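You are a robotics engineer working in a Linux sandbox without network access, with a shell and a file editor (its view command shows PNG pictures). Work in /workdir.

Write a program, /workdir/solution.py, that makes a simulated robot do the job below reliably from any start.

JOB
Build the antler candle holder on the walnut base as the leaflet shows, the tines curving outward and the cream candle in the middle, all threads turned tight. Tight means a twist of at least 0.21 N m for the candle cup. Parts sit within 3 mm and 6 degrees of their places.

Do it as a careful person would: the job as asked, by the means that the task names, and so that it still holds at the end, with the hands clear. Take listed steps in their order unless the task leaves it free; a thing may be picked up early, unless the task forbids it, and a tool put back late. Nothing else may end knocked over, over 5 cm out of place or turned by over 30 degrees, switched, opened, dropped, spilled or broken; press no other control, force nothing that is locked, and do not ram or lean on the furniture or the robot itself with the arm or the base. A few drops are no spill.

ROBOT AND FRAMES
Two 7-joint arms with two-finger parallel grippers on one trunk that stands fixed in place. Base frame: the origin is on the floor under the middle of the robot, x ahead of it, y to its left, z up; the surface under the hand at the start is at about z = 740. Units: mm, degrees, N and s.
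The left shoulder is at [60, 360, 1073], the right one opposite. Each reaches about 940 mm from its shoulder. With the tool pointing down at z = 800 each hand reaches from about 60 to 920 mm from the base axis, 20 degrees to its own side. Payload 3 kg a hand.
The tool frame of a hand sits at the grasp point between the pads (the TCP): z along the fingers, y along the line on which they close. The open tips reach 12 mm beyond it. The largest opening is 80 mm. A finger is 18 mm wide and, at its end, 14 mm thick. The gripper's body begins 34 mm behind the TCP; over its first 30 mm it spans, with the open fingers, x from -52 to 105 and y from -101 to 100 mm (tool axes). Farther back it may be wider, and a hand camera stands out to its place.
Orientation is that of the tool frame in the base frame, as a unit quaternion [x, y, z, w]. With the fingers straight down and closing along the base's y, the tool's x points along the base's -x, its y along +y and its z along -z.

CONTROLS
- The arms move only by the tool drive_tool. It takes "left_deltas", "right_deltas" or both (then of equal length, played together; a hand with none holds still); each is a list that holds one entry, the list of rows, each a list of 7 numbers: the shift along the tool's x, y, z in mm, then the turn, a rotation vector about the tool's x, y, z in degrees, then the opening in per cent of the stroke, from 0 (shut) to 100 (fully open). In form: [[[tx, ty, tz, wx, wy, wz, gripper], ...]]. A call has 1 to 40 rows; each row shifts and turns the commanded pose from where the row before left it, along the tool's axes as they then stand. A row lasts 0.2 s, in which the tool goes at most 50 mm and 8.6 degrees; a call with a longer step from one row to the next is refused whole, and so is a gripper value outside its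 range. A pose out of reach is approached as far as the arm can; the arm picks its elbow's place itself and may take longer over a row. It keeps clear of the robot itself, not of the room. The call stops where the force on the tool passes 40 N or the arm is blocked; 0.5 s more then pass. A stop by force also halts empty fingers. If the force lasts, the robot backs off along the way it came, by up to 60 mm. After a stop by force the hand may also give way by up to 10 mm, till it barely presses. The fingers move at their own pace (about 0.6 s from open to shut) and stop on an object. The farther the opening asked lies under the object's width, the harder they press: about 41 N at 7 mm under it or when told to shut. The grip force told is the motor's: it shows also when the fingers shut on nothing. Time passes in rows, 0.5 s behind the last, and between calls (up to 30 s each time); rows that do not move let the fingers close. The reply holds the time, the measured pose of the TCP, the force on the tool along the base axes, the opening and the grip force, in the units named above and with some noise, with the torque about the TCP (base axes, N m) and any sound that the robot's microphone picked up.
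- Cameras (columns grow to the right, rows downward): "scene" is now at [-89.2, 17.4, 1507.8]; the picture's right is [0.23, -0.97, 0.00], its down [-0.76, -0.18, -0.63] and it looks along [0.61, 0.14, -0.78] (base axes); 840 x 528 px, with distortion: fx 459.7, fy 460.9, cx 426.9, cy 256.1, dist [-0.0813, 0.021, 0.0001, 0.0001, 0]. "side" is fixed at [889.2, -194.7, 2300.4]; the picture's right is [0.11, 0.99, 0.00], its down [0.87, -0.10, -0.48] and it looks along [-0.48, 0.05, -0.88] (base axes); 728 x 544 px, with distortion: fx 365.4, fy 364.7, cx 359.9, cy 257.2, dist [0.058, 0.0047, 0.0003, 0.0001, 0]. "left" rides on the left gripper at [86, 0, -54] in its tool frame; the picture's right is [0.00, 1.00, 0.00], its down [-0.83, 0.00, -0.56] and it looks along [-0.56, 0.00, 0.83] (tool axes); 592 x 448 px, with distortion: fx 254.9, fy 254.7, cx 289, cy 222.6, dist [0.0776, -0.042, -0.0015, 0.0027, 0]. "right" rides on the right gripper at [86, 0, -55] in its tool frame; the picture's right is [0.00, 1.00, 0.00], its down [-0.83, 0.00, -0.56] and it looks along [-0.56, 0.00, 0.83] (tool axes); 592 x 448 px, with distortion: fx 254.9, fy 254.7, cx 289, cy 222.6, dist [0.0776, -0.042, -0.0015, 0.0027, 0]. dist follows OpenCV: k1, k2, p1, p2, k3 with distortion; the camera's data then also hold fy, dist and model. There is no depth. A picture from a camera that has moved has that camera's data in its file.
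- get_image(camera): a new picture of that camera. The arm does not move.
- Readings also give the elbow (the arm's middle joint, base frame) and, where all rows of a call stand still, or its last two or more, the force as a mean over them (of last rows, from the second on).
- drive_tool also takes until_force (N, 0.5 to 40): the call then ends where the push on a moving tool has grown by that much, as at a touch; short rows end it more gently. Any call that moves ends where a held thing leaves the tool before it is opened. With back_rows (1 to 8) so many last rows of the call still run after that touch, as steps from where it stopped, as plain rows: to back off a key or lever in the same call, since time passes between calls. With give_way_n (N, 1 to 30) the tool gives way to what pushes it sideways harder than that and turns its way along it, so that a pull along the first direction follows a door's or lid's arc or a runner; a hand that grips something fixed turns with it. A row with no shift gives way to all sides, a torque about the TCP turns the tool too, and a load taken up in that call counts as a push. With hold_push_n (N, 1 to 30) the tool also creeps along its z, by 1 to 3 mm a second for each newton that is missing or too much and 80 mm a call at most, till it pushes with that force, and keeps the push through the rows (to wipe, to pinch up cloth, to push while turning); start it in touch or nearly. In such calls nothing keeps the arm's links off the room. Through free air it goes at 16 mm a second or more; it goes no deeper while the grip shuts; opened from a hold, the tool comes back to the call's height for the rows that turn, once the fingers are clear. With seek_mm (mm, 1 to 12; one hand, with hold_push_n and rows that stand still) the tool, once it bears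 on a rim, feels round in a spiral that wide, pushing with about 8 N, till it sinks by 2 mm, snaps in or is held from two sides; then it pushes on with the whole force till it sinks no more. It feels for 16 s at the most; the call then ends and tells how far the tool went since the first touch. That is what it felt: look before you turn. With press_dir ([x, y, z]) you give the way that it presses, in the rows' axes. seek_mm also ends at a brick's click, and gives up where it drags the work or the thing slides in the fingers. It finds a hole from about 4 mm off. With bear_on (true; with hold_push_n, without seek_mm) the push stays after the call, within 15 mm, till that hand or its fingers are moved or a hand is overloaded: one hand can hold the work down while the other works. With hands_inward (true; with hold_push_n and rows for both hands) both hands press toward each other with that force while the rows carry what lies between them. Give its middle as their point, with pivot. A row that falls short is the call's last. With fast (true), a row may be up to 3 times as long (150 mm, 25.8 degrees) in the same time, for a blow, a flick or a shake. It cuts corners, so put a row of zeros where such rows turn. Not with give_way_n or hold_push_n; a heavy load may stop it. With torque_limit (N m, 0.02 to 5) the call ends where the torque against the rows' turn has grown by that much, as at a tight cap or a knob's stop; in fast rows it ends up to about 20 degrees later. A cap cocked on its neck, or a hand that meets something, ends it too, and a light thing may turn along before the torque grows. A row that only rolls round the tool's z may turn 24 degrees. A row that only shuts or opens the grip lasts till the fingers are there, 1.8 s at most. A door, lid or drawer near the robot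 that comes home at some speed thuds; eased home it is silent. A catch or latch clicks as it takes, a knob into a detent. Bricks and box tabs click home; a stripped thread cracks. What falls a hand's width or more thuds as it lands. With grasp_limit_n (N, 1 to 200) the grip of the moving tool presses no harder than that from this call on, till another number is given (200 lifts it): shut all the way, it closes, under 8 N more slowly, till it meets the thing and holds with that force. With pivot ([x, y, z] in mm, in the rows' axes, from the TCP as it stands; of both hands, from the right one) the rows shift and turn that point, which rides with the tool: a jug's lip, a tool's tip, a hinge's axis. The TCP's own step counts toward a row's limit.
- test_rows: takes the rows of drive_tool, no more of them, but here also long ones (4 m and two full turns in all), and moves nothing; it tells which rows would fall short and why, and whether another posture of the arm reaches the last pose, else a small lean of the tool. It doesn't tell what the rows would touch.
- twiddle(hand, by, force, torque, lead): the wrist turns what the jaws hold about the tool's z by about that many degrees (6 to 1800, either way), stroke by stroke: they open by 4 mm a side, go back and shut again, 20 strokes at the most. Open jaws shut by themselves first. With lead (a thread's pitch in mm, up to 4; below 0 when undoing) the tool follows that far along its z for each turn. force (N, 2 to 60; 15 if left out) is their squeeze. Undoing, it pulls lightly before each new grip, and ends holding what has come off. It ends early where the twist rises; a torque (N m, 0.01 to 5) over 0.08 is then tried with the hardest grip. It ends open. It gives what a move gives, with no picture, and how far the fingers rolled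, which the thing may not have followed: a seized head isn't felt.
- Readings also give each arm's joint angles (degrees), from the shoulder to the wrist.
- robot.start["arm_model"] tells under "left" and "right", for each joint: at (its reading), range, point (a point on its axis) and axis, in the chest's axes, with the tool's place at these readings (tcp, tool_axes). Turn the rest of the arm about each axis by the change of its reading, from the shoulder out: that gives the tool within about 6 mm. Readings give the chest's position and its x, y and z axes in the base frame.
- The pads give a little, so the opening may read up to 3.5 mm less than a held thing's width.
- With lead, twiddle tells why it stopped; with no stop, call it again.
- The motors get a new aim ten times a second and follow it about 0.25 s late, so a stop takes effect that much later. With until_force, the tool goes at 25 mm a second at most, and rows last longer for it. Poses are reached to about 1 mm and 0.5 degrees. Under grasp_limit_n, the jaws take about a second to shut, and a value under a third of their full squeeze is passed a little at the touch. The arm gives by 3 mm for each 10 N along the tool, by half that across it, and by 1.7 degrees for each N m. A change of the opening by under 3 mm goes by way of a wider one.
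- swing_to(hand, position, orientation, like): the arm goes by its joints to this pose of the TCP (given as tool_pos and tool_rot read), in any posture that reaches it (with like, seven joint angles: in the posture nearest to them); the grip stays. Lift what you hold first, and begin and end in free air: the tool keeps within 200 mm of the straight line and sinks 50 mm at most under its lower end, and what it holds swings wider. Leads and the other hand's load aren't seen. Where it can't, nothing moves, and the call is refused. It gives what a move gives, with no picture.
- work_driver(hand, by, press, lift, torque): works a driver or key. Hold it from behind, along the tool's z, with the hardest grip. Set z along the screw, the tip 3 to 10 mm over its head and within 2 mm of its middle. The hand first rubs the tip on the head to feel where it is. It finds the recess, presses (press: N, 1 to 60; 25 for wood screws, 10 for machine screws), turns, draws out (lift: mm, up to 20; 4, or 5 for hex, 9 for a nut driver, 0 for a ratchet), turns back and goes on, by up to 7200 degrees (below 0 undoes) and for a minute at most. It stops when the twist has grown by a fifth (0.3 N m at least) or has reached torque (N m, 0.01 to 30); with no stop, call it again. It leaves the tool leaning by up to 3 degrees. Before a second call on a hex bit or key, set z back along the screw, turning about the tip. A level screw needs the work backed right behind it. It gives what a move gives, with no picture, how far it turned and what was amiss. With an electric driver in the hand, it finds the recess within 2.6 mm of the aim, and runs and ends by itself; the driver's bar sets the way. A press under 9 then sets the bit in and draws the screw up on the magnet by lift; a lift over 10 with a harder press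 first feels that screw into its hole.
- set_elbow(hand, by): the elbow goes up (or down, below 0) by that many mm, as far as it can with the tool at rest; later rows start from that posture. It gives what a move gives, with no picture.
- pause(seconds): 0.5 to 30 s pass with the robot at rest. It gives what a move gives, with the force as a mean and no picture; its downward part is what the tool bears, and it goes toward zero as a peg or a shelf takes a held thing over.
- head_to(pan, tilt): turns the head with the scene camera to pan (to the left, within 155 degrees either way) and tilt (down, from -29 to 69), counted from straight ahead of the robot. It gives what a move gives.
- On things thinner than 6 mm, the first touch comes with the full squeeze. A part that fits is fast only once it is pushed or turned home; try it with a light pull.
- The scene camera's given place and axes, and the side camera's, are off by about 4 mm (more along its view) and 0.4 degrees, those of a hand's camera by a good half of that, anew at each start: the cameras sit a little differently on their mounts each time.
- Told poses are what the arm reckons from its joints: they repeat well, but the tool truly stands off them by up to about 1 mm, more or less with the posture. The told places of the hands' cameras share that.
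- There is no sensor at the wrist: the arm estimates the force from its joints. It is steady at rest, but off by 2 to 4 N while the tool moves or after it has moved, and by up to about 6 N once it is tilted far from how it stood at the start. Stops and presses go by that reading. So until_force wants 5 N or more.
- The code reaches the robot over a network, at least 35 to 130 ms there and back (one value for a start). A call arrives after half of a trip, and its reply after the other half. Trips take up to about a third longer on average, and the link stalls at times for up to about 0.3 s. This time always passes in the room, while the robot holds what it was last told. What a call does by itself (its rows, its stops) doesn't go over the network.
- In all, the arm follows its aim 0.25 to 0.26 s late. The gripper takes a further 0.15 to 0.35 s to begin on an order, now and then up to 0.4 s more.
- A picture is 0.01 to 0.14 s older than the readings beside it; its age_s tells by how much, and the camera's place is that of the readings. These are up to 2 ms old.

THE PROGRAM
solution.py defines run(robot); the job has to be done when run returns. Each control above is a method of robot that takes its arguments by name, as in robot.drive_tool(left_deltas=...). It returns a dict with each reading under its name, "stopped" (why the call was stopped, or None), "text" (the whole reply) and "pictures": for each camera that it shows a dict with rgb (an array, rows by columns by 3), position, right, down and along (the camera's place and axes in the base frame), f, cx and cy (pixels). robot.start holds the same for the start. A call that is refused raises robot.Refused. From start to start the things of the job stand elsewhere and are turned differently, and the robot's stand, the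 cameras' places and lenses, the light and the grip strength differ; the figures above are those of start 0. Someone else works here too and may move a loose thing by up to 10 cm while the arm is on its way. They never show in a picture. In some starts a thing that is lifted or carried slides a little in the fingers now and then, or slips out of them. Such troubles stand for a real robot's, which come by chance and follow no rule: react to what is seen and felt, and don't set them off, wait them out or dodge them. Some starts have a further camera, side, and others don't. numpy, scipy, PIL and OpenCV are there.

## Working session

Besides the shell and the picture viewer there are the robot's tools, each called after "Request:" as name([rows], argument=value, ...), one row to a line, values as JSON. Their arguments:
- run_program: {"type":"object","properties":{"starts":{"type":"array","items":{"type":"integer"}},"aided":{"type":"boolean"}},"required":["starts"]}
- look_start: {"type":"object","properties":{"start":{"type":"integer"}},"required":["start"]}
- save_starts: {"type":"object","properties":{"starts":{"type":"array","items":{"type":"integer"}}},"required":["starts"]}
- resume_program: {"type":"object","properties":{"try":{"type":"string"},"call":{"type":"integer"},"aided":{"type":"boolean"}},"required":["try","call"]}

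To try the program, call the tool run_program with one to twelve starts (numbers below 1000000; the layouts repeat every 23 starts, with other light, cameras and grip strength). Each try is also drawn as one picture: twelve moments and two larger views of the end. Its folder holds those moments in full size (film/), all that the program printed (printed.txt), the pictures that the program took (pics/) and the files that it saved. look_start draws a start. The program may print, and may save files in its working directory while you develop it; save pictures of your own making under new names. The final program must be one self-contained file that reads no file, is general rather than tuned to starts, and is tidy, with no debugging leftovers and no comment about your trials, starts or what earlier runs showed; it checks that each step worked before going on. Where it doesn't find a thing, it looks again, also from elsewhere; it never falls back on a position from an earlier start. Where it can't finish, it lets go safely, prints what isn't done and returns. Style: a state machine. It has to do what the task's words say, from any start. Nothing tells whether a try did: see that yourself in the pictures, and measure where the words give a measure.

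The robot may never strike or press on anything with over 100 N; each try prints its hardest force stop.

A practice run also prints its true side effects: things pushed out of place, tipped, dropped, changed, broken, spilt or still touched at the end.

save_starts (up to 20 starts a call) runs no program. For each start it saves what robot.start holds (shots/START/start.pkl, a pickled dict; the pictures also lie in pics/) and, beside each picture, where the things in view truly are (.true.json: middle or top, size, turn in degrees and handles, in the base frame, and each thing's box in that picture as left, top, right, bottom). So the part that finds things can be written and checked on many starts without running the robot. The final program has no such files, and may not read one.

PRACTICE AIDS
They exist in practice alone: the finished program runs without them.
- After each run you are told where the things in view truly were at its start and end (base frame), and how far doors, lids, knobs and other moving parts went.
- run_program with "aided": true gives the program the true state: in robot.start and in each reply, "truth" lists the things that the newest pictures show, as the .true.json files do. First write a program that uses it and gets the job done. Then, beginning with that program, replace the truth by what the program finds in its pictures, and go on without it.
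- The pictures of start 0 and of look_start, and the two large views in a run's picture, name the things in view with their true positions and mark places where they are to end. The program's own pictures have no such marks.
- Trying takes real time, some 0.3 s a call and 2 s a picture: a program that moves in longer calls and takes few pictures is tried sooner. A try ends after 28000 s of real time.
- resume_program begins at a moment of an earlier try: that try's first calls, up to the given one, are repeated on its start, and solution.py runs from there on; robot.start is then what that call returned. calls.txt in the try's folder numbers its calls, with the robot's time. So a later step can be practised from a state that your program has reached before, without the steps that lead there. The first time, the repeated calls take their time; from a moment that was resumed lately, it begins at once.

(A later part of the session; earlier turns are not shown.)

```bash
cd /workdir; cat dev/src/d_arm.py
```

```text
# ----------------------------------------------------------------------------- the arms

OPEN, LIGHT_GRIP = 80.0, 8.0
SHOULDERS = np.array([(60, 360, 1073), (60, -360, 1073.0)])
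UPPER_ARM, FOREARM, FOREARM_KINK = 326.6, 392.8, 12.1
WRIST_BACK, WRIST_ASIDE = 207.0, 88.0
LONGEST_STRETCH, LEAST_SPARE_ROLL, ELBOW_ROOM = 715.0, 18.0, 195.0
SIDESTEPS = -np.array([(0, 0, 0), (0, 70, 0), (80, 0, 0), (0, 120, 0), (110, 70, 0), (100, 25, 0),
                       (170, 0, 0), (200, 110, 0)])
LIMB_RADII = np.array([48, 50, 50, 52, 55, 60, 50, 70])
# Boxes round the hand in the tool frame. A finger's are counted from its pad.
BODY_BOXES = np.array([[(-21, -88, -70), (21, 88, -34)], [(-16, -100, -70), (16, 100, -41)],
                       [(-32, -102, -105), (32, 102, -70)], [(-52, -18, -82), (-21, 18, -46)],
                       [(70, -14, -83), (95, 14, -46)], [(95, -14, -83), (109, 14, -60)],
                       [(21, -8, -95), (70, 8, -62)], [(0, -75, -150), (75, 75, -105)],
                       [(-45, -45, -160), (45, 45, -105)]], float)
FINGER_BOXES = np.array([[(-9, 0, -7), (9, 14, 12)], [(-9, 8, -15), (9, 21, -7)],
                         [(-10, 12, -34), (10, 26.5, -15)]], float)


class Setback(Exception):
    """A step did not go as planned."""


class Posture(NamedTuple):
    """How an arm stands: shoulder to wrist, the wrist's angles and the centres of LIMB_RADII."""

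    stretch: float
    bend: float
    roll: float
    spare_roll: float
    swivel: float
    limbs: np.ndarray


def hand_boxes(opening):
    finger = FINGER_BOXES + opening / 2 * Y
    return np.vstack([finger, np.sort(finger * (1, -1, 1), 1), BODY_BOXES])


@functools.cache
def hand_corners(opening):
    return np.vstack([box(*corners.T) for corners in hand_boxes(opening)])


def gap_to(boxes, pose, points, most=20.0):
    """The distance from boxes that ride on a pose to the nearest of the points, up to most."""
    own = apply(inv(pose), points)
    own = own[own[:, 2] < boxes[:, 1, 2].max() + most]
    own = own[((own > boxes[:, 0].min(0) - most) & (own < boxes[:, 1].max(0) + most)).all(1)]
    for low, high in boxes:
        near = own[own[:, 2] < high[2] + most]
        most = norm(near - near.clip(low, high), axis=1).min(initial=most)
    return most


@functools.cache
def hand_cloud(opening):
    return np.vstack([skin(box(*corners.T), 8.0) for corners in hand_boxes(opening)])


def edge_points(boxes):
    """Points along the edges of boxes, the corners first."""
    pairs = [pair for corners in boxes for pair in itertools.combinations(box(*corners.T), 2)
             if np.count_nonzero(pair[0] - pair[1]) == 1]
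    return np.vstack([box(*corners.T) for corners in boxes]
                     + [np.linspace(a, b, int(norm(b - a) / 30) + 2)[1:-1] for a, b in pairs])


BODY_EDGES = edge_points(BODY_BOXES)
BALL = unit(skin(box(*[(-1, 1)] * 3), 0.5))


def table_tone(views):
    """The colour of the table: the greenest one that is common in these views."""
    places = grid(np.arange(300, 800, 8.0), np.arange(-300, 500, 8.0), TABLE)
    tones = np.vstack([view.read(view.tone, pixels)[view.read(view.open, pixels) > 0, :2]
                       for view in views for pixels in [view.project(places)]])
    tone = np.median(tones[tones[:, 0] <= np.percentile(tones[:, 0], 30)], 0)
    for _ in range(5):
        tone = np.median(tones[norm(tones - tone, axis=1) < 0.08], 0)
    return tone


def drive(rows, **options):
    """Plays rows, given for each arm, together; returns why the robot stopped early, if it did."""
    length = max(map(len, rows.values()))
    rows = {arm: own + [arm.row()] * (length - len(own)) for arm, own in rows.items()}
    for first in range(0, length, 40):
        deltas = {arm.name + "_deltas": [own[first:first + 40]] for arm, own in rows.items()}
        reading = next(iter(rows)).robot.drive_tool(**deltas, **options)
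        for arm in rows:
            arm.reading = reading
        if reading["stopped"]:
            return reading["stopped"]
    return None


def go_together(paths):
    """Takes each arm through its list of poses in free air."""
    stopped = drive({arm: arm.rows_through(path) for arm, path in paths.items()})
    arrived = [arm.note_arrival(path[-1]) for arm, path in paths.items()]
    for arm in paths:
        arm.check_hold()
    if stopped or not all(arrived):
        raise Setback(stopped or "an arm fell short of its goal")


class Arm:
    """One arm with its gripper and its camera."""

    def __init__(self, robot, name):
        self.robot, self.name, self.reading = robot, name, robot.start
        self.model = model = robot.start["arm_model"][name]
        self.chest = shift(robot.start["chest position"])
        self.shoulder = apply(self.chest, model["point"][1])
        self.roll_sign = np.sign(np.dot(model["axis"][6], model["tool_axes"][2]))
        self.roll_range = np.sort(self.roll_sign * np.array(model["range"][6]))
        self.aim = self.pose
        self.way_out = None
        self.opening = OPEN
        self.held = None
        self.held_width = 0.0
        self.camera_offsets = []
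        self.mount, self.table_tone = CAMERA_MOUNT, np.zeros(2)

    @property
    def pose(self):
        pose = shift(self.reading[self.name + "_tool_pos"])
        pose[:3, :3] = Rotation.from_quat(self.reading[self.name + "_tool_rot"]).as_matrix()
        return pose

    @property
    def width(self):
        return self.reading[self.name + "_gripper_width"]

    @property
    def joints(self):
        return np.array(self.reading[self.name + "_joint angles"])

    @property
    def roll(self):
        return self.roll_sign * self.joints[6]

    @property
    def load(self):
        """The held part in the base frame; held has it in the tool frame."""
        return self.held.moved(self.pose)

    def forward(self, joints):
        """The tool's pose and the places of the elbow and the wrist at some joint angles."""
        model, motion, places = self.model, self.chest, []
        for change, point, axis in zip(joints - model["at"], model["point"], np.array(model["axis"])):
            places.append(apply(motion, point))
            motion = motion @ about(point, turn(change * axis))
        tool = shift(model["tcp"])
        tool[:3, :3] = np.transpose(model["tool_axes"])
        return motion @ tool, places[3], places[4]

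    def joints_for(self, pose, elbow_limit, from_here=False):
        """Joint angles for a pose: near the present ones, or with the elbow up and right of a limit."""
        _, bend, roll, _, swivel, limbs = self.posture(pose)
        low, high = np.transpose(self.model["range"])
        pan = heading(limbs[4] - self.shoulder) * self.model["axis"][0][2]
        seed = self.joints if from_here else [pan, 30, 0, 100, 0, bend, self.roll_sign * roll]

        def misses(joints):
            tool, elbow, wrist = self.forward(joints)
            unwanted = joints - seed if from_here else np.r_[
                0 if swivel else joints[2], wrist - limbs[4], 10 * max(0, elbow[1] - elbow_limit),
                10 * (joints - joints.clip(low + 12, high - 12))]
            return np.r_[((tool - pose)[:3] * (200, 200, 200, 1)).ravel(), 0.01 * unwanted]

        return least_squares(misses, seed, ftol=1e-4).x

    def swivelled(self, pose, swivel):
        """The posture at a pose with the elbow swung inward from straight up, by radians."""
        axis, ahead = pose[:3, 2], unit(origin(pose) - self.shoulder)
        leftward = unit(np.cross(Z, ahead))
        upward, inward = np.cross(axis, leftward), -np.sign(self.shoulder[1])
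        up = np.cos(swivel) * Z + np.sin(swivel) * inward * leftward
        knuckle = origin(pose) - WRIST_BACK * axis
        for _ in range(3):
            rise = ahead @ upward
            aside = ahead + (np.hypot(rise, 0.38) - rise) * upward + 0.11 * inward * leftward
            aside = unit(aside - (aside @ axis) * axis)
            wrist = knuckle - WRIST_ASIDE * aside
            stretch, out = norm(wrist - self.shoulder), unit(wrist - self.shoulder)
            cosine = (stretch ** 2 + FOREARM ** 2 - UPPER_ARM ** 2) / (2 * stretch * FOREARM)
            dip = np.arccos(min(cosine, 1)) + np.radians(FOREARM_KINK)
            ahead = np.cos(dip) * out - np.sin(dip) * unit(up - up @ out * out)
        roll, middle = -heading(-aside @ pose[:3, :3]), self.roll_range.mean()
        plate = wrist + 75 * inward * np.cross(aside, axis)
        limbs = np.array([knuckle + 40 * axis, knuckle, knuckle - 38 * axis, (wrist + knuckle) / 2,
                          wrist, plate, plate - 100 * ahead, wrist - 220 * ahead])
        return Posture(stretch, heading((ahead @ axis, ahead @ aside)), middle + wrap(roll - middle),
                       np.ptp(self.roll_range) / 2 - abs(wrap(roll - middle)), swivel, limbs)

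    def posture(self, pose):
        """How the arm is likely to stand: elbow up, unless the wrist needs more room to roll."""
        posture = self.swivelled(pose, 0.0)
        for swivel in (0.25, 0.5, 0.75):
            if posture.spare_roll < LEAST_SPARE_ROLL:
                posture = max(posture, self.swivelled(pose, swivel), key=lambda p: p.spare_roll)
        return posture

    def strain(self, pose):
        """How awkward a pose is for the arm: nought if easy, infinite if out of reach."""
        stretch, bend, _, spare_roll, swivel, _ = self.posture(pose)
        if not (220 < stretch < LONGEST_STRETCH and 0 < bend < 150 and spare_roll > LEAST_SPARE_ROLL):
            return np.inf
        return (0.15 * max(0, stretch - 665) + 0.02 * max(0, 32 - bend) ** 2
                + 0.15 * max(0, 45 - spare_roll) + 12 * swivel)

    def between(self, start, goal, step=45.0, step_angle=8.3):
        """Poses that ease from one to the other, rolling the way round that the wrist allows."""
        way = origin(goal) - origin(start)
        swing = tip_over(start[:3, 2], goal[:3, 2])
        change = self.posture(goal).roll - self.posture(start).roll
        roll = change + wrap(turn_of(inv(swing @ start) @ goal)[2] - change)
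        rows = max(norm(way) / step, np.hypot(roll, norm(turn_of(swing))) / step_angle)
        count = int(np.ceil(rows)) + (3 if rows > 0.1 else 1)
        from_end = np.minimum(np.arange(count), np.arange(count)[::-1]) + 0.5
        pace = np.sin(np.minimum(from_end / 3, 1) * np.pi / 2) ** 2
        return [shift(s * way) @ about(origin(start), turn(s * turn_of(swing))) @ start @ turn(s * roll * Z)
                for s in np.cumsum(pace) / pace.sum()]

    def row(self, step=np.eye(4)):
        return [float(v) for v in (*origin(step), *turn_of(step), 100 * self.opening / OPEN)]

    def rows_through(self, path):
        poses = [self.aim]
        for goal in path:
            poses += self.between(poses[-1], goal)
        return [self.row(inv(a) @ b) for a, b in zip(poses, poses[1:])]

    def note_arrival(self, goal):
        """Keeps track of the commanded pose; tells whether the tool got to the goal."""
        miss = inv(goal) @ self.pose
        off = max(norm(origin(miss)), 1.5 * norm(turn_of(miss)))
        share = 1.0 if off > 1.8 else 0.3
        self.aim = goal @ shift(share * origin(miss)) @ turn(share * turn_of(miss))
        self.way_out = None
        return off < 6

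    def check_hold(self):
        if self.held and self.width < 2.5:
            name, self.held = self.held.kind.name, None
            raise Setback(f"the {name} slipped out of the fingers")

    def go(self, *path):
        go_together({self: path})

    def swing(self, goal, joints, splits=2):
        """Goes to a pose by the joints, ending in a given posture. A way that is refused is halved."""
        try:
            self.reading = self.robot.swing_to(
                hand=self.name, position=origin(goal).tolist(), like=joints.tolist(),
                orientation=Rotation.from_matrix(goal[:3, :3]).as_quat().tolist())
        except self.robot.Refused:
            if not splits:
                return self.go(goal)
            halfway = (self.joints + joints) / 2
            self.swing(self.forward(halfway)[0], halfway, splits - 1)
            return self.swing(goal, joints, splits - 1)
        arrived = self.note_arrival(goal)
        self.check_hold()
        if self.reading["stopped"] or not arrived:
            raise Setback(self.reading["stopped"] or "an arm fell short of its goal")

    def settle(self, goal):
        """Goes to a pose and then takes out what is left of the error."""
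        self.go(goal)
        miss = origin(goal) - origin(self.pose)
        if norm(miss[:2]) > 0.45:
            self.go(shift(0.6 * miss) @ self.aim)

    def feel(self, way, force=7.0, pace=4.0):
        """Moves slowly along a vector till it meets something; returns how far it fell short."""
        if self.way_out is None:
            self.way_out = origin(self.aim)
        count = int(np.ceil(norm(way) / pace))
        step = shift(way @ self.aim[:3, :3] / count)
        touched = drive({self: [self.row(step)] * count}, until_force=force)
        gone = (origin(self.pose) - origin(self.aim)) @ unit(way)
        self.aim = shift(gone * unit(way) if touched else way) @ self.aim
        self.check_hold()
        return norm(way) - gone

    def press(self, force):
        """Pushes along the tool with a force, which stays on after it."""
        drive({self: [self.row()] * 3}, hold_push_n=force)
        self.aim = self.pose

    def roll_by(self, degrees, lead=0.0, pace=24.0, **options):
        """Rolls about the tool's axis, going along it by lead for each full turn."""
        count = int(np.ceil(abs(degrees) / pace))
        step = shift(lead * degrees / 360 / count * Z) @ turn(0.9999 * degrees / count * Z)
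        stopped = drive({self: [self.row(step)] * count}, **options)
        self.aim = self.pose
        return stopped

    def tighten(self, torque):
        """Grips hard, bears down, turns on slowly and lets go; tells whether the twist got this high."""
        opening = self.opening
        self.jaws(0.0, grasp_limit_n=200)
        self.press(6.0)
        stopped = self.roll_by(16, pace=1.0, torque_limit=torque)
        self.jaws(opening)
        return "torque" in (stopped or "")

    def jaws(self, opening, **options):
        self.opening = opening
        drive({self: [self.row()]}, **options)

    def grip(self, thing, width, gently=False):
        """Shuts the jaws on a thing of some width and checks that they stopped on it."""
        wide = self.opening
        if gently:
            self.jaws(0.0, grasp_limit_n=LIGHT_GRIP - 1)
        self.jaws(0.0, grasp_limit_n=200)
        if not 0.7 * width - 2 < self.width < wide - 2:
            self.jaws(wide)
            raise Setback(f"the jaws did not shut on the {thing.kind.name}")
        self.held, self.held_width = Thing(thing.kind, inv(self.pose) @ thing.pose), width

    def let_go(self, opening):
        self.held = None
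        self.jaws(opening)

    def snapshot(self):
        """A picture of the hand's camera, with the pose of the tool that it was taken at."""
        view = View(self.robot.get_image(camera=self.name)["pictures"][self.name])
        tool = view.pose @ inv(CAMERA_MOUNT)
        self.camera_offsets.append(origin(tool) - origin(self.pose))
        view.tool = shift(-np.median(self.camera_offsets, 0)) @ tool
        view.opening = self.width
        return view

    def calibrate(self, snapshots):
        """Learns where the camera sits and how it sees the table from snapshots with open jaws."""
        self.mount = shift(mount_error(snapshots, OPEN)) @ CAMERA_MOUNT
        self.table_tone = table_tone(snapshots)

    def develop(self, view):
        """Applies the calibration to a snapshot and masks the fingers."""
        view.pose = view.tool @ self.mount
        view.tone[..., :2] -= self.table_tone
        pieces = hand_pieces(view.opening)
        if self.held:
            pieces = [np.maximum(piece, (2, -np.inf, -np.inf)) for piece in pieces]
        view.open = view.open_past([apply(view.tool, piece) for piece in pieces])
        return view

    def look(self):
        return self.develop(self.snapshot())


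class Obstacles:
    """What one arm has to keep clear of: points, the table and the walls at its left and back."""

    def __init__(self, arm, points, walls):
        self.arm, self.points, self.walls = arm, points, walls
        self.tree = cKDTree(points, balanced_tree=False)
        self.elbow_limit = walls[1] - ELBOW_ROOM

    def gap(self, pose, opening, carrying=False):
        """The room left round the hand and forearm at a pose, up to 20 mm."""
        corners = apply(pose, hand_corners(round(opening)))
        if (corners[:, 2].min() < TABLE + 0.9 or corners[-8 * len(BODY_BOXES):, 2].min() < TABLE + 3
                or (corners[:, :2] > self.walls).any()):
            return 0.0
        limbs = self.arm.posture(pose).limbs
        limb_room = np.minimum((self.walls - limbs[:, :2]).min(1),
                               self.tree.query(limbs, distance_upper_bound=95)[0])
        gap = min((self.walls - corners[:, :2]).min(), (limb_room - LIMB_RADII).min(), 20.0)
        if gap <= 0:
            return 0.0
        boxes = hand_boxes(opening)
        if carrying and self.arm.held:
            cloud = self.arm.held.cloud
            boxes = np.vstack([boxes, [[cloud.min(0), cloud.max(0)]]])
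            corners = np.vstack([corners, apply(pose, cloud)])
        near = self.points
        for axis in (2, 1, 0):
            low, high = corners[:, axis].min() - gap, corners[:, axis].max() + gap
            near = near[(near[:, axis] > low) & (near[:, axis] < high)]
        return gap_to(boxes, pose, near, gap)

    def cost(self, stations):
        """The cost of passing through stations, each a pose and an opening; infinite if it can't."""
        strain, gap = 0.0, 12.0
        for pose, opening in stations:
            strain = max(strain, self.arm.strain(pose))
            if strain == np.inf or (gap := min(gap, self.gap(pose, opening))) < 1.5:
                return np.inf
        return strain + 0.12 * (12 - gap) ** 2

    def straight_is_free(self, start, goal, room):
        poses = self.arm.between(start, goal, 25.0, 12.0)[1:-1]
        return all(self.gap(pose, self.arm.opening, True) >= room for pose in poses)

    def swing_is_free(self, start, goal):
        """Whether the arm can go from some joint angles straight to others."""
        arm = self.arm
        if (abs(goal - np.transpose(arm.model["range"])).min() < 4
                or (goal != goal.clip(*np.transpose(arm.model["range"]))).any()):
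            return False
        way = [arm.forward(joints) for joints in np.linspace(start, goal, int(norm(goal - start) / 6) + 4)]
        widest = max(self.elbow_limit + 25, way[0][1][1] + 1)
        lowest = min(way[0][0][2, 3], way[-1][0][2, 3]) - 40
        return all(elbow[1] < widest and tool[2, 3] > lowest and self.gap(tool, arm.opening, True) >= 16
                   for tool, elbow, _ in way)

    def route(self, goal):
        """The lowest free way to a goal: straight out to one pose, by the joints to another, straight in.

        Returns the two poses and the joint angles at the second, or None if only a straight way is free.
        """
        arm, start = self.arm, self.arm.aim

        def doors(pose, height):
            room = min(12.0, self.gap(pose, arm.opening, True) - 1)
            tries = (shift(back + max(0, height - pose[2, 3]) * Z) @ pose for back in SIDESTEPS)
            free = (door for door in tries if self.gap(door, arm.opening, True) >= 18
                    and arm.posture(door).stretch < LONGEST_STRETCH and self.straight_is_free(pose, door, room))
            return [(door, arm.joints_for(door, self.elbow_limit, pose is start)) for door in itertools.islice(free, 4)]

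        level, pairs = max(start[2, 3], goal[2, 3]), []
        for height in (TABLE, *(level + np.array([-60, 0, 30, 60, 100, 140, 190, 250]))):
            for (out, first), (into, last) in itertools.product(doors(start, height), doors(goal, height)):
                if self.swing_is_free(first, last):
                    return out, into, last
                pairs.append((out, into))
        for out, into in pairs:
            if self.straight_is_free(out, into, 18):
                return out, into, None
        raise Setback(f"the {arm.name} arm has no free way")


def cheapest(options, extra, patience=80):
    """Of (cost, option) pairs, one that costs little with extra(option) added, and that cost."""
    best, least = None, np.inf
    for cost, option in sorted(options, key=lambda pair: pair[0]):
        patience -= best is not None
        if cost + 1 >= least or (patience < 0 and cost + 6 >= least):
            break
        total = cost + extra(option)
        if total < least:
            best, least = option, total
    return best, least
```

```bash
cd /workdir; cat dev/src/b_shapes.py dev/src/e_world.py
```

```text
# ----------------------------------------------------------------------------- the parts

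class Kind:
    """The shape of a kind of part, with z along its axis as it is mounted.

    pieces are convex bodies as (colour, corners). marks are circles that are darker inside, as
    (centre, radius, 1 if it faces up or -1). heart is a point well inside, width what the jaws
    read on it.
    """

    def __init__(self, name, pieces, heart, marks=(), width=0.0, spacing=4.0):
        self.name, self.pieces, self.marks, self.width = name, pieces, marks, width
        self.heart = np.array(heart, float)
        self.colour = pieces[0][0]
        self.corners = np.vstack([corners for _, corners in pieces])
        self.cloud = np.vstack([skin(corners, spacing) for _, corners in pieces])
        self.faces = [ConvexHull(corners).equations for _, corners in pieces]
        self.height = self.corners[:, 2].max()
        self.radius = norm(self.corners - self.heart, axis=1).max()


STUDS = np.array([(-100, 0, 87), (100, 0, 87), (0, 0, 113.0)])
HOLES = box((-50, 50), (-27, 27), (40,))
PEG_LENGTH = 18.0
# Along the tine from its shoulder to its tip: outward, up, radius.
TINE_LINE = np.array([(0, 0, 9.0), (0.6, 12, 8.8), (2.2, 24, 8.1), (5.4, 36, 7.3), (10.1, 47, 6.3),
                      (16.6, 57, 5.0), (24.2, 66, 3.4), (30.9, 73.4, 1.6)])


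def tine_section(height):
    """The pose of the tine's cross-section at a height over its shoulder, and its radius."""
    out, up, radius = TINE_LINE.T
    slope = np.interp(height, up, np.r_[0, np.gradient(out, up)[1:]])
    centre = np.interp(height, up, out) * X + height * Z
    thickness = np.interp(height, up, radius) if height >= 0 else 4.8
    return shift(centre) @ turn(np.degrees(np.arctan(slope)) * Y), thickness


def tine_pieces():
    rings = [apply(pose, ring(r, 0, 16)) for pose, r in map(tine_section, TINE_LINE[:, 1])]
    body = [("bone", np.vstack(pair)) for pair in zip(rings, rings[1:])]
    return body + [("bone", lathe((3.9, -PEG_LENGTH), (4.8, 1 - PEG_LENGTH), (4.8, 0)))]


def candle(name, colour):
    return Kind(name, [(colour, lathe((10, 0), (10.8, 1), (10.8, 67), (7.5, 73), (2, 77)))],
                heart=45 * Z, width=21.3)


BASE = Kind("base",
            [("wood", board(291, 95.8, (31.5, 7), (31.5, 35), (30, 38.5), (29.4, 2.1), (26.5, 40), (24.5, 0)))]
            + [("brass", lathe((3.9, 40), (3.9, top - 1), (3, top)) + x * X) for x, _, top in STUDS],
            heart=(20, 0, 38), marks=[(hole, 5.1, 1) for hole in HOLES])
RACK = Kind("rack", [("wood", board(216, 116, (3, 0), (3, 26)))], heart=24 * Z)
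CROWN = Kind("crown", [("bone", lathe((16.5, 0), (23, 13), (16.5, 26)))], heart=15 * Z,
             marks=[(26.3 * Z, 4.4, 1), (26.3 * Z, 9.6, 1)], width=45)
SLEEVE = Kind("sleeve", [("bone", lathe((15, 0), (15, 34)))], heart=20 * Z,
              marks=[(34.3 * Z, 4.4, 1), (34.3 * Z, 9.2, 1)], width=29.7)
PAN = Kind("pan", [("brass", lathe((21, 0), (24.5, 3), (28, 11)))], heart=(12, 0, 5),
           marks=[(3.3 * Z, 4.3, 1), (0 * Z, 4.3, -1)], width=54.5)
CUP = Kind("cup", [("brass", lathe((14, 11), (14, 30))), ("brass", lathe((15, 30), (15, 32))),
                   ("brass", lathe((9.5, 0), (9.5, 11)))],
           heart=21 * Z, marks=[(32 * Z, 11.8, 1)], width=29)
TINE = Kind("tine", tine_pieces(), heart=(2.9, 0, 24))
RED, CREAM = candle("red candle", "red"), candle("cream candle", "cream")


@dataclass(eq=False)
class Thing:
    """A part at a pose. What is below the height sunk, along its own axis, is in a hole."""

    kind: Kind
    pose: np.ndarray
    sunk: float = -np.inf

    @property
    def heart(self):
        return apply(self.pose, self.kind.heart)

    @property
    def axis(self):
        return self.pose[:3, 2]

    @property
    def cloud(self):
        return apply(self.pose, self.kind.cloud)

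    @property
    def pieces(self):
        return [apply(self.pose, corners) for _, corners in self.kind.pieces]

    def moved(self, motion):
        return Thing(self.kind, motion @ self.pose, self.sunk)

    def pieces_before(self, point, eye):
        """The pieces that can come between the eye and what lies round a point."""
        own_point, own_eye = apply(inv(self.pose), [point, eye])
        for corners, faces in zip(self.pieces, self.kind.faces):
            facing = faces[np.argmax(faces @ np.r_[own_point, 1]), :3]
            if corners[:, 2].min() > point[2] or facing @ (own_eye - own_point) < 0:
                yield corners

    def overlap(self, other):
        """The share of this thing that coincides with the other."""
        if norm(self.heart - other.heart) > 200:
            return 0.0
        return np.mean(cKDTree(other.cloud).query(self.cloud[::3])[0] < 5)


def laid(kind, tilt, yaws, floor=TABLE, sunk=-np.inf):
    """A part resting on a floor with its heart over the origin, at each of several yaws."""
    things = [Thing(kind, turn(yaw * Z) @ tilt, sunk) for yaw in yaws]
    return [t.moved(shift(np.r_[-t.heart[:2], floor - apply(t.pose, kind.corners)[:, 2].min()]))
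            for t in things]


def tine_lying(roll):
    """How a tine lies on the table, rolled by some degrees from lying on its back."""
    return turn((93.9 + 14.1 * np.cos(np.radians(roll))) * X) @ turn((90 + roll) * Z)


# ----------------------------------------------------------------------------- the table

KIT = {BASE: 1, RACK: 1, RED: 2, CREAM: 1, PAN: 3, CUP: 3, SLEEVE: 3, CROWN: 1, TINE: 4}
CELL = 2.5
WALL_GAP = 16.5
LEAFLET_LEAN, LEAFLET_HEIGHT = 155.0, 270.0
CANDLE_DEPTH = 21.0
UPRIGHT = np.eye(4)
ON_ITS_SIDE, ON_ITS_BACK = (98.5, -98.5), (0, 35, -35)
FLAT_LEEWAY, FREE_LEEWAY = (4, 4, 0.1, 0, 0, 8), (6, 6, 8, 25, 25, 15)


def usual_rests(kind):
    """The ways a part is mostly found: (poses, leeway, the kind it is on or None for the table)."""
    rack_top, yaws = TABLE + RACK.height, range(0, 360, 15)
    if kind is TINE:
        for rolls in (ON_ITS_SIDE, ON_ITS_BACK):
            yield [rest for roll in rolls for rest in laid(TINE, tine_lying(roll), yaws)], FLAT_LEEWAY, None
        yield laid(TINE, UPRIGHT, yaws, rack_top - PEG_LENGTH, 0), FLAT_LEEWAY, RACK
        return
    if kind in (RED, CREAM):
        yield laid(kind, UPRIGHT, [0], rack_top - CANDLE_DEPTH, CANDLE_DEPTH), FLAT_LEEWAY, RACK
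    yield laid(kind, UPRIGHT, range(0, 180, 4) if kind in (BASE, RACK) else [0]), FLAT_LEEWAY, None


def fallen_rests(kind):
    """The usual ways, and those in which a part lies on the table after a fall."""
    yield from usual_rests(kind)
    if kind in (SLEEVE, CUP, RED, CREAM):
        yield laid(kind, turn(90 * X), range(0, 360, 15)), FLAT_LEEWAY, None
    if kind in (PAN, CUP):
        yield laid(kind, turn(180 * X), [0]), FLAT_LEEWAY, None


def odd_rests(kind):
    """All ways, with those in which a part leans on something or lies on it."""
    yield from fallen_rests(kind)
    if kind is TINE:
        tilts = [turn(pitch * X) @ tine_lying(roll) for pitch in (-45, -20, 0, 20, 45) for roll in ON_ITS_SIDE]
    else:
        tilts = [turn(pitch * X) for pitch in ((0, 30, 60) if kind in (PAN, CROWN) else (0, 65, 90, 115))]
    rests = [rest for tilt in tilts for rest in laid(kind, tilt, range(0, 360, 20))]
    for height in (8, 22, 36, 50):
        yield [rest.moved(shift((TABLE + height - rest.heart[2]) * Z)) for rest in rests], FREE_LEEWAY, None


def leaflet(front, back, sides):
    """A leaflet on its stand, as a wedge."""
    corners = np.vstack([box((front, back), sides, (0, 8)),
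                         box((front + LEAFLET_LEAN, back), sides, (LEAFLET_HEIGHT,))])
    return Thing(Kind("leaflet", [("paper", corners)], corners.mean(0), spacing=7.0), shift(TABLE * Z))


def height_cloud(places, heights):
    """Points on the top and the flanks of a height map."""
    lowest_beside = ndimage.minimum_filter(heights, 3)
    layers = [places[heights > 0] + np.outer(heights[heights > 0], Z)]
    for level in np.arange(6, heights.max(), 8.0):
        layers.append(places[(heights > level + 6) & (lowest_beside < level - 5)] + level * Z)
    return np.vstack(layers)


class World:
    """What is known of the table and of everything on it."""

    def __init__(self):
        self.standing = []
        self.built = []
        self.leaflets = []
        self.clutter = np.zeros((0, 3))
        self.places = self.green = self.usable = None
        self.back = self.edge = 0.0
        self.lengthwise = Y

    def of_kind(self, kind):
        return [thing for thing in self.standing if thing.kind is kind]

    @property
    def walls(self):
        """The x of the wall at the back and the y of the one at the left."""
        return np.array([self.back, self.edge + WALL_GAP])

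    @property
    def base(self):
        if not self.of_kind(BASE):
            raise Setback("the base is not to be seen")
        return self.of_kind(BASE)[0]

    @property
    def things(self):
        """Everything in the base frame; built holds the mounted parts in the walnut base's."""
        mounted = [part.moved(base.pose) for base in self.of_kind(BASE) for part in self.built]
        return self.standing + mounted + self.leaflets

    def besides(self, thing):
        return [other for other in self.things if other is not thing]

    def missing(self, kind):
        return KIT[kind] - sum(thing.kind is kind for thing in self.standing + self.built)

    def chart(self, views):
        """Finds the table's limits and the leaflets that lean at its back."""
        places = grid(np.arange(220, 1180, CELL), np.arange(-620, 900, CELL), TABLE)
        green = np.any([view.shows_table(places) for view in views], 0)
        x, y = places[..., 0], places[..., 1]
        self.edge = y[0, green[x[:, 0] < 800].mean(0) > 0.25].max()
        above = max(views, key=lambda view: view.pose[1, 3])
        strip = grid(np.arange(400, 900, CELL), self.edge + np.arange(-10, 10, 0.25), TABLE)
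        shown = above.shows_table(strip).sum(0)
        self.edge = strip[0, shown >= shown.max() / 2, 1].max()
        near, self.back = x[green.sum(1) > 30, 0][[0, -1]]
        on_table = (x > near) & (x < self.back - 10) & (y < self.edge)
        self.places, self.green, self.usable = places, green, on_table
        broad = cv2.morphologyEx((~green & (y < self.edge)).astype(np.uint8), cv2.MORPH_OPEN,
                                 np.ones((61, 61), np.uint8)) > 0
        fronts = np.where(broad | (x > self.back - 80), 0, x).max(0)
        labels, count = ndimage.label(fronts < self.back - 120)
        self.leaflets = [leaflet(np.percentile(fronts[span], 70) - 5, self.back, y[0, span][[0, -1]] + (-4, 4))
                         for span in (labels == label for label in range(1, count + 1))]

    def footprint(self, things, margin):
        """The cells of the table under these things and within a margin of them."""
        under = np.zeros(self.green.shape, np.uint8)
        for piece in (piece for thing in things for piece in thing.pieces):
            cells = np.round((piece - self.places[0, 0])[:, 1::-1] / CELL).astype(np.int32)
            cv2.fillConvexPoly(under, cv2.convexHull(cells), 1)
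        return cv2.distanceTransform(1 - under, cv2.DIST_L2, 3) <= margin / CELL

    def forget_moved(self, views):
        """Drops the things that the views show to be gone from their places."""
        gone = []
        for thing in self.standing:
            others = self.besides(thing)
            near = [view for view in best_views(thing.heart, views, others)
                    if norm(origin(view.pose) - thing.heart) < 2 * (view.pose[2, 3] - TABLE)]
            if near:
                score, shown = likeness(thing, near, [view.open_to(thing.heart, others) for view in near],
                                        box((-3, 0, 3), (-3, 0, 3), (0,)))
                if shown.min() > 0.5 and score.max() < 0.2:
                    gone.append(thing)
        self.standing = [thing for thing in self.standing if thing not in gone]

    def suspects(self, kind, views, ways, near=None):
        """Where the views may show a part that is not known yet: (confidence, thing), the best first."""
        found = []
        for rests, leeway, support in ways(kind) if self.missing(kind) else ():
            allowed = self.footprint(self.of_kind(support), 0) if support else self.usable
            bearers = (BASE, RACK) if leeway is FREE_LEEWAY else (support,)
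            allowed = allowed & ~self.footprint([t for t in self.things if t.kind not in bearers], 0)
            if near is not None:
                allowed &= norm((self.places - near)[..., :2], axis=2) < 70
            unlikely = 0.08 * (leeway is FREE_LEEWAY or rests[0].axis[2] < -0.9)
            found += [(confidence - unlikely, thing) for confidence, thing
                      in search(rests, views, self.places, allowed, self.things, leeway)]
        return sorted(found, key=lambda find: -find[0])

    def is_new(self, thing):
        return all(thing.overlap(other) < 0.45 for other in self.things)

    def find_missing(self, kind, views, ways, near=None):
        """Searches the views for those parts of a kind whose place is not known; tells whether it found any."""
        before = self.missing(kind)
        for confidence, thing in self.suspects(kind, views, ways, near):
            if confidence > (0.54 if kind is TINE else 0.62) and self.missing(kind) and self.is_new(thing):
                if kind is BASE:
                    thing.pose = thing.pose @ turn(180 * (thing.pose[:3, 0] @ self.lengthwise < 0) * Z)
                    self.lengthwise = thing.pose[:3, 0]
                self.standing.append(thing)
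        if self.missing(kind) < before:
            self.find_missing(kind, views, ways, near)
        return self.missing(kind) < before

    def map_clutter(self, views):
        """Takes whatever else hides the table for an obstacle, as tall as the views allow."""
        strange = self.usable & ~self.green & ~self.footprint(self.things, 8)
        strange = ndimage.binary_opening(ndimage.binary_fill_holes(strange), iterations=2)
        pieces = [piece for thing in self.things if thing not in self.leaflets for piece in thing.pieces]
        known = [view.open - view.open_past(pieces) for view in views]
        heights = np.zeros(strange.shape)
        labels, count = ndimage.label(strange)
        breadth = 2 * CELL * ndimage.distance_transform_edt(strange)
        for blob in (labels == label for label in range(1, count + 1)):
            column, height = self.places[blob], 0.0
            while len(column) and height < 3 * breadth[blob].max() and breadth[blob].max() < 90:
                height += 10
                for view, mask in zip(views, known):
                    raised = column + height * Z
                    column = column[~view.shows_table(raised) & (view.read(mask, view.project(raised)) == 0)]
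            heights[ndimage.binary_dilation(blob, iterations=2)] = height + 10 if height else LEAFLET_HEIGHT
        self.clutter = height_cloud(self.places[::3, ::3], heights[::3, ::3])

    def cloud(self, without=None):
        return np.vstack([self.clutter] + [thing.cloud for thing in self.besides(without)])

    def relief(self, without=None):
        """For each cell of the table, the height of what stands on it."""
        heights = np.zeros(self.green.shape)
        points = self.cloud(without) - self.places[0, 0]
        cells = np.round(points[:, :2] / CELL).astype(int).clip(0, np.subtract(heights.shape, 1))
        np.maximum.at(heights, tuple(cells.T), points[:, 2] + 0.1)
        return ndimage.grey_closing(heights, 5)

    def lookup(self, cells):
        """A function that reads a map of the table at any places."""
        cells = np.float32(cells)
        return lambda places: View.read(cells, (places - self.places[0, 0])[..., 1::-1] / CELL)

    def room(self, without=None, height=0.0):
        """A function that tells how far places are from the walls and from all that is over a height."""
        taken = (self.places[..., :2] > self.walls).any(2) | (self.relief(without) > height)
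        distance = ndimage.distance_transform_edt
        return self.lookup(CELL * (distance(~taken) - distance(taken) + taken))

    def sieve(self, without):
        """A function that tells roughly which of many poses are in reach and leave room for the hand's body."""
        relief = self.lookup(self.relief(without))

        def clear(poses):
            axes = poses[:, :3, 2]
            knuckles = poses[:, :3, 3] - WRIST_BACK * axes - SHOULDERS[:, None]
            stretches = np.hypot((knuckles * axes).sum(2), norm(np.cross(knuckles, axes), axis=2) - WRIST_ASIDE)
            kept = np.flatnonzero(stretches.min(0) < LONGEST_STRETCH)
            for point in BODY_EDGES:
                at = poses[kept, :3] @ np.r_[point, 1]
                kept = kept[(at[:, 2] > TABLE + 1 + relief(at)) & (at[:, :2] < self.walls - 1.5).all(1)]
            return kept

        return clear

    def free_spots(self, least):
        """Places on the open table that have this much room all round, and the room they have."""
        spots = self.places[::8, ::8][ndimage.binary_erosion(self.usable[::8, ::8], iterations=4)]
        return [(spot, room) for spot, room in zip(spots, self.room()(spots)) if room > least]
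```

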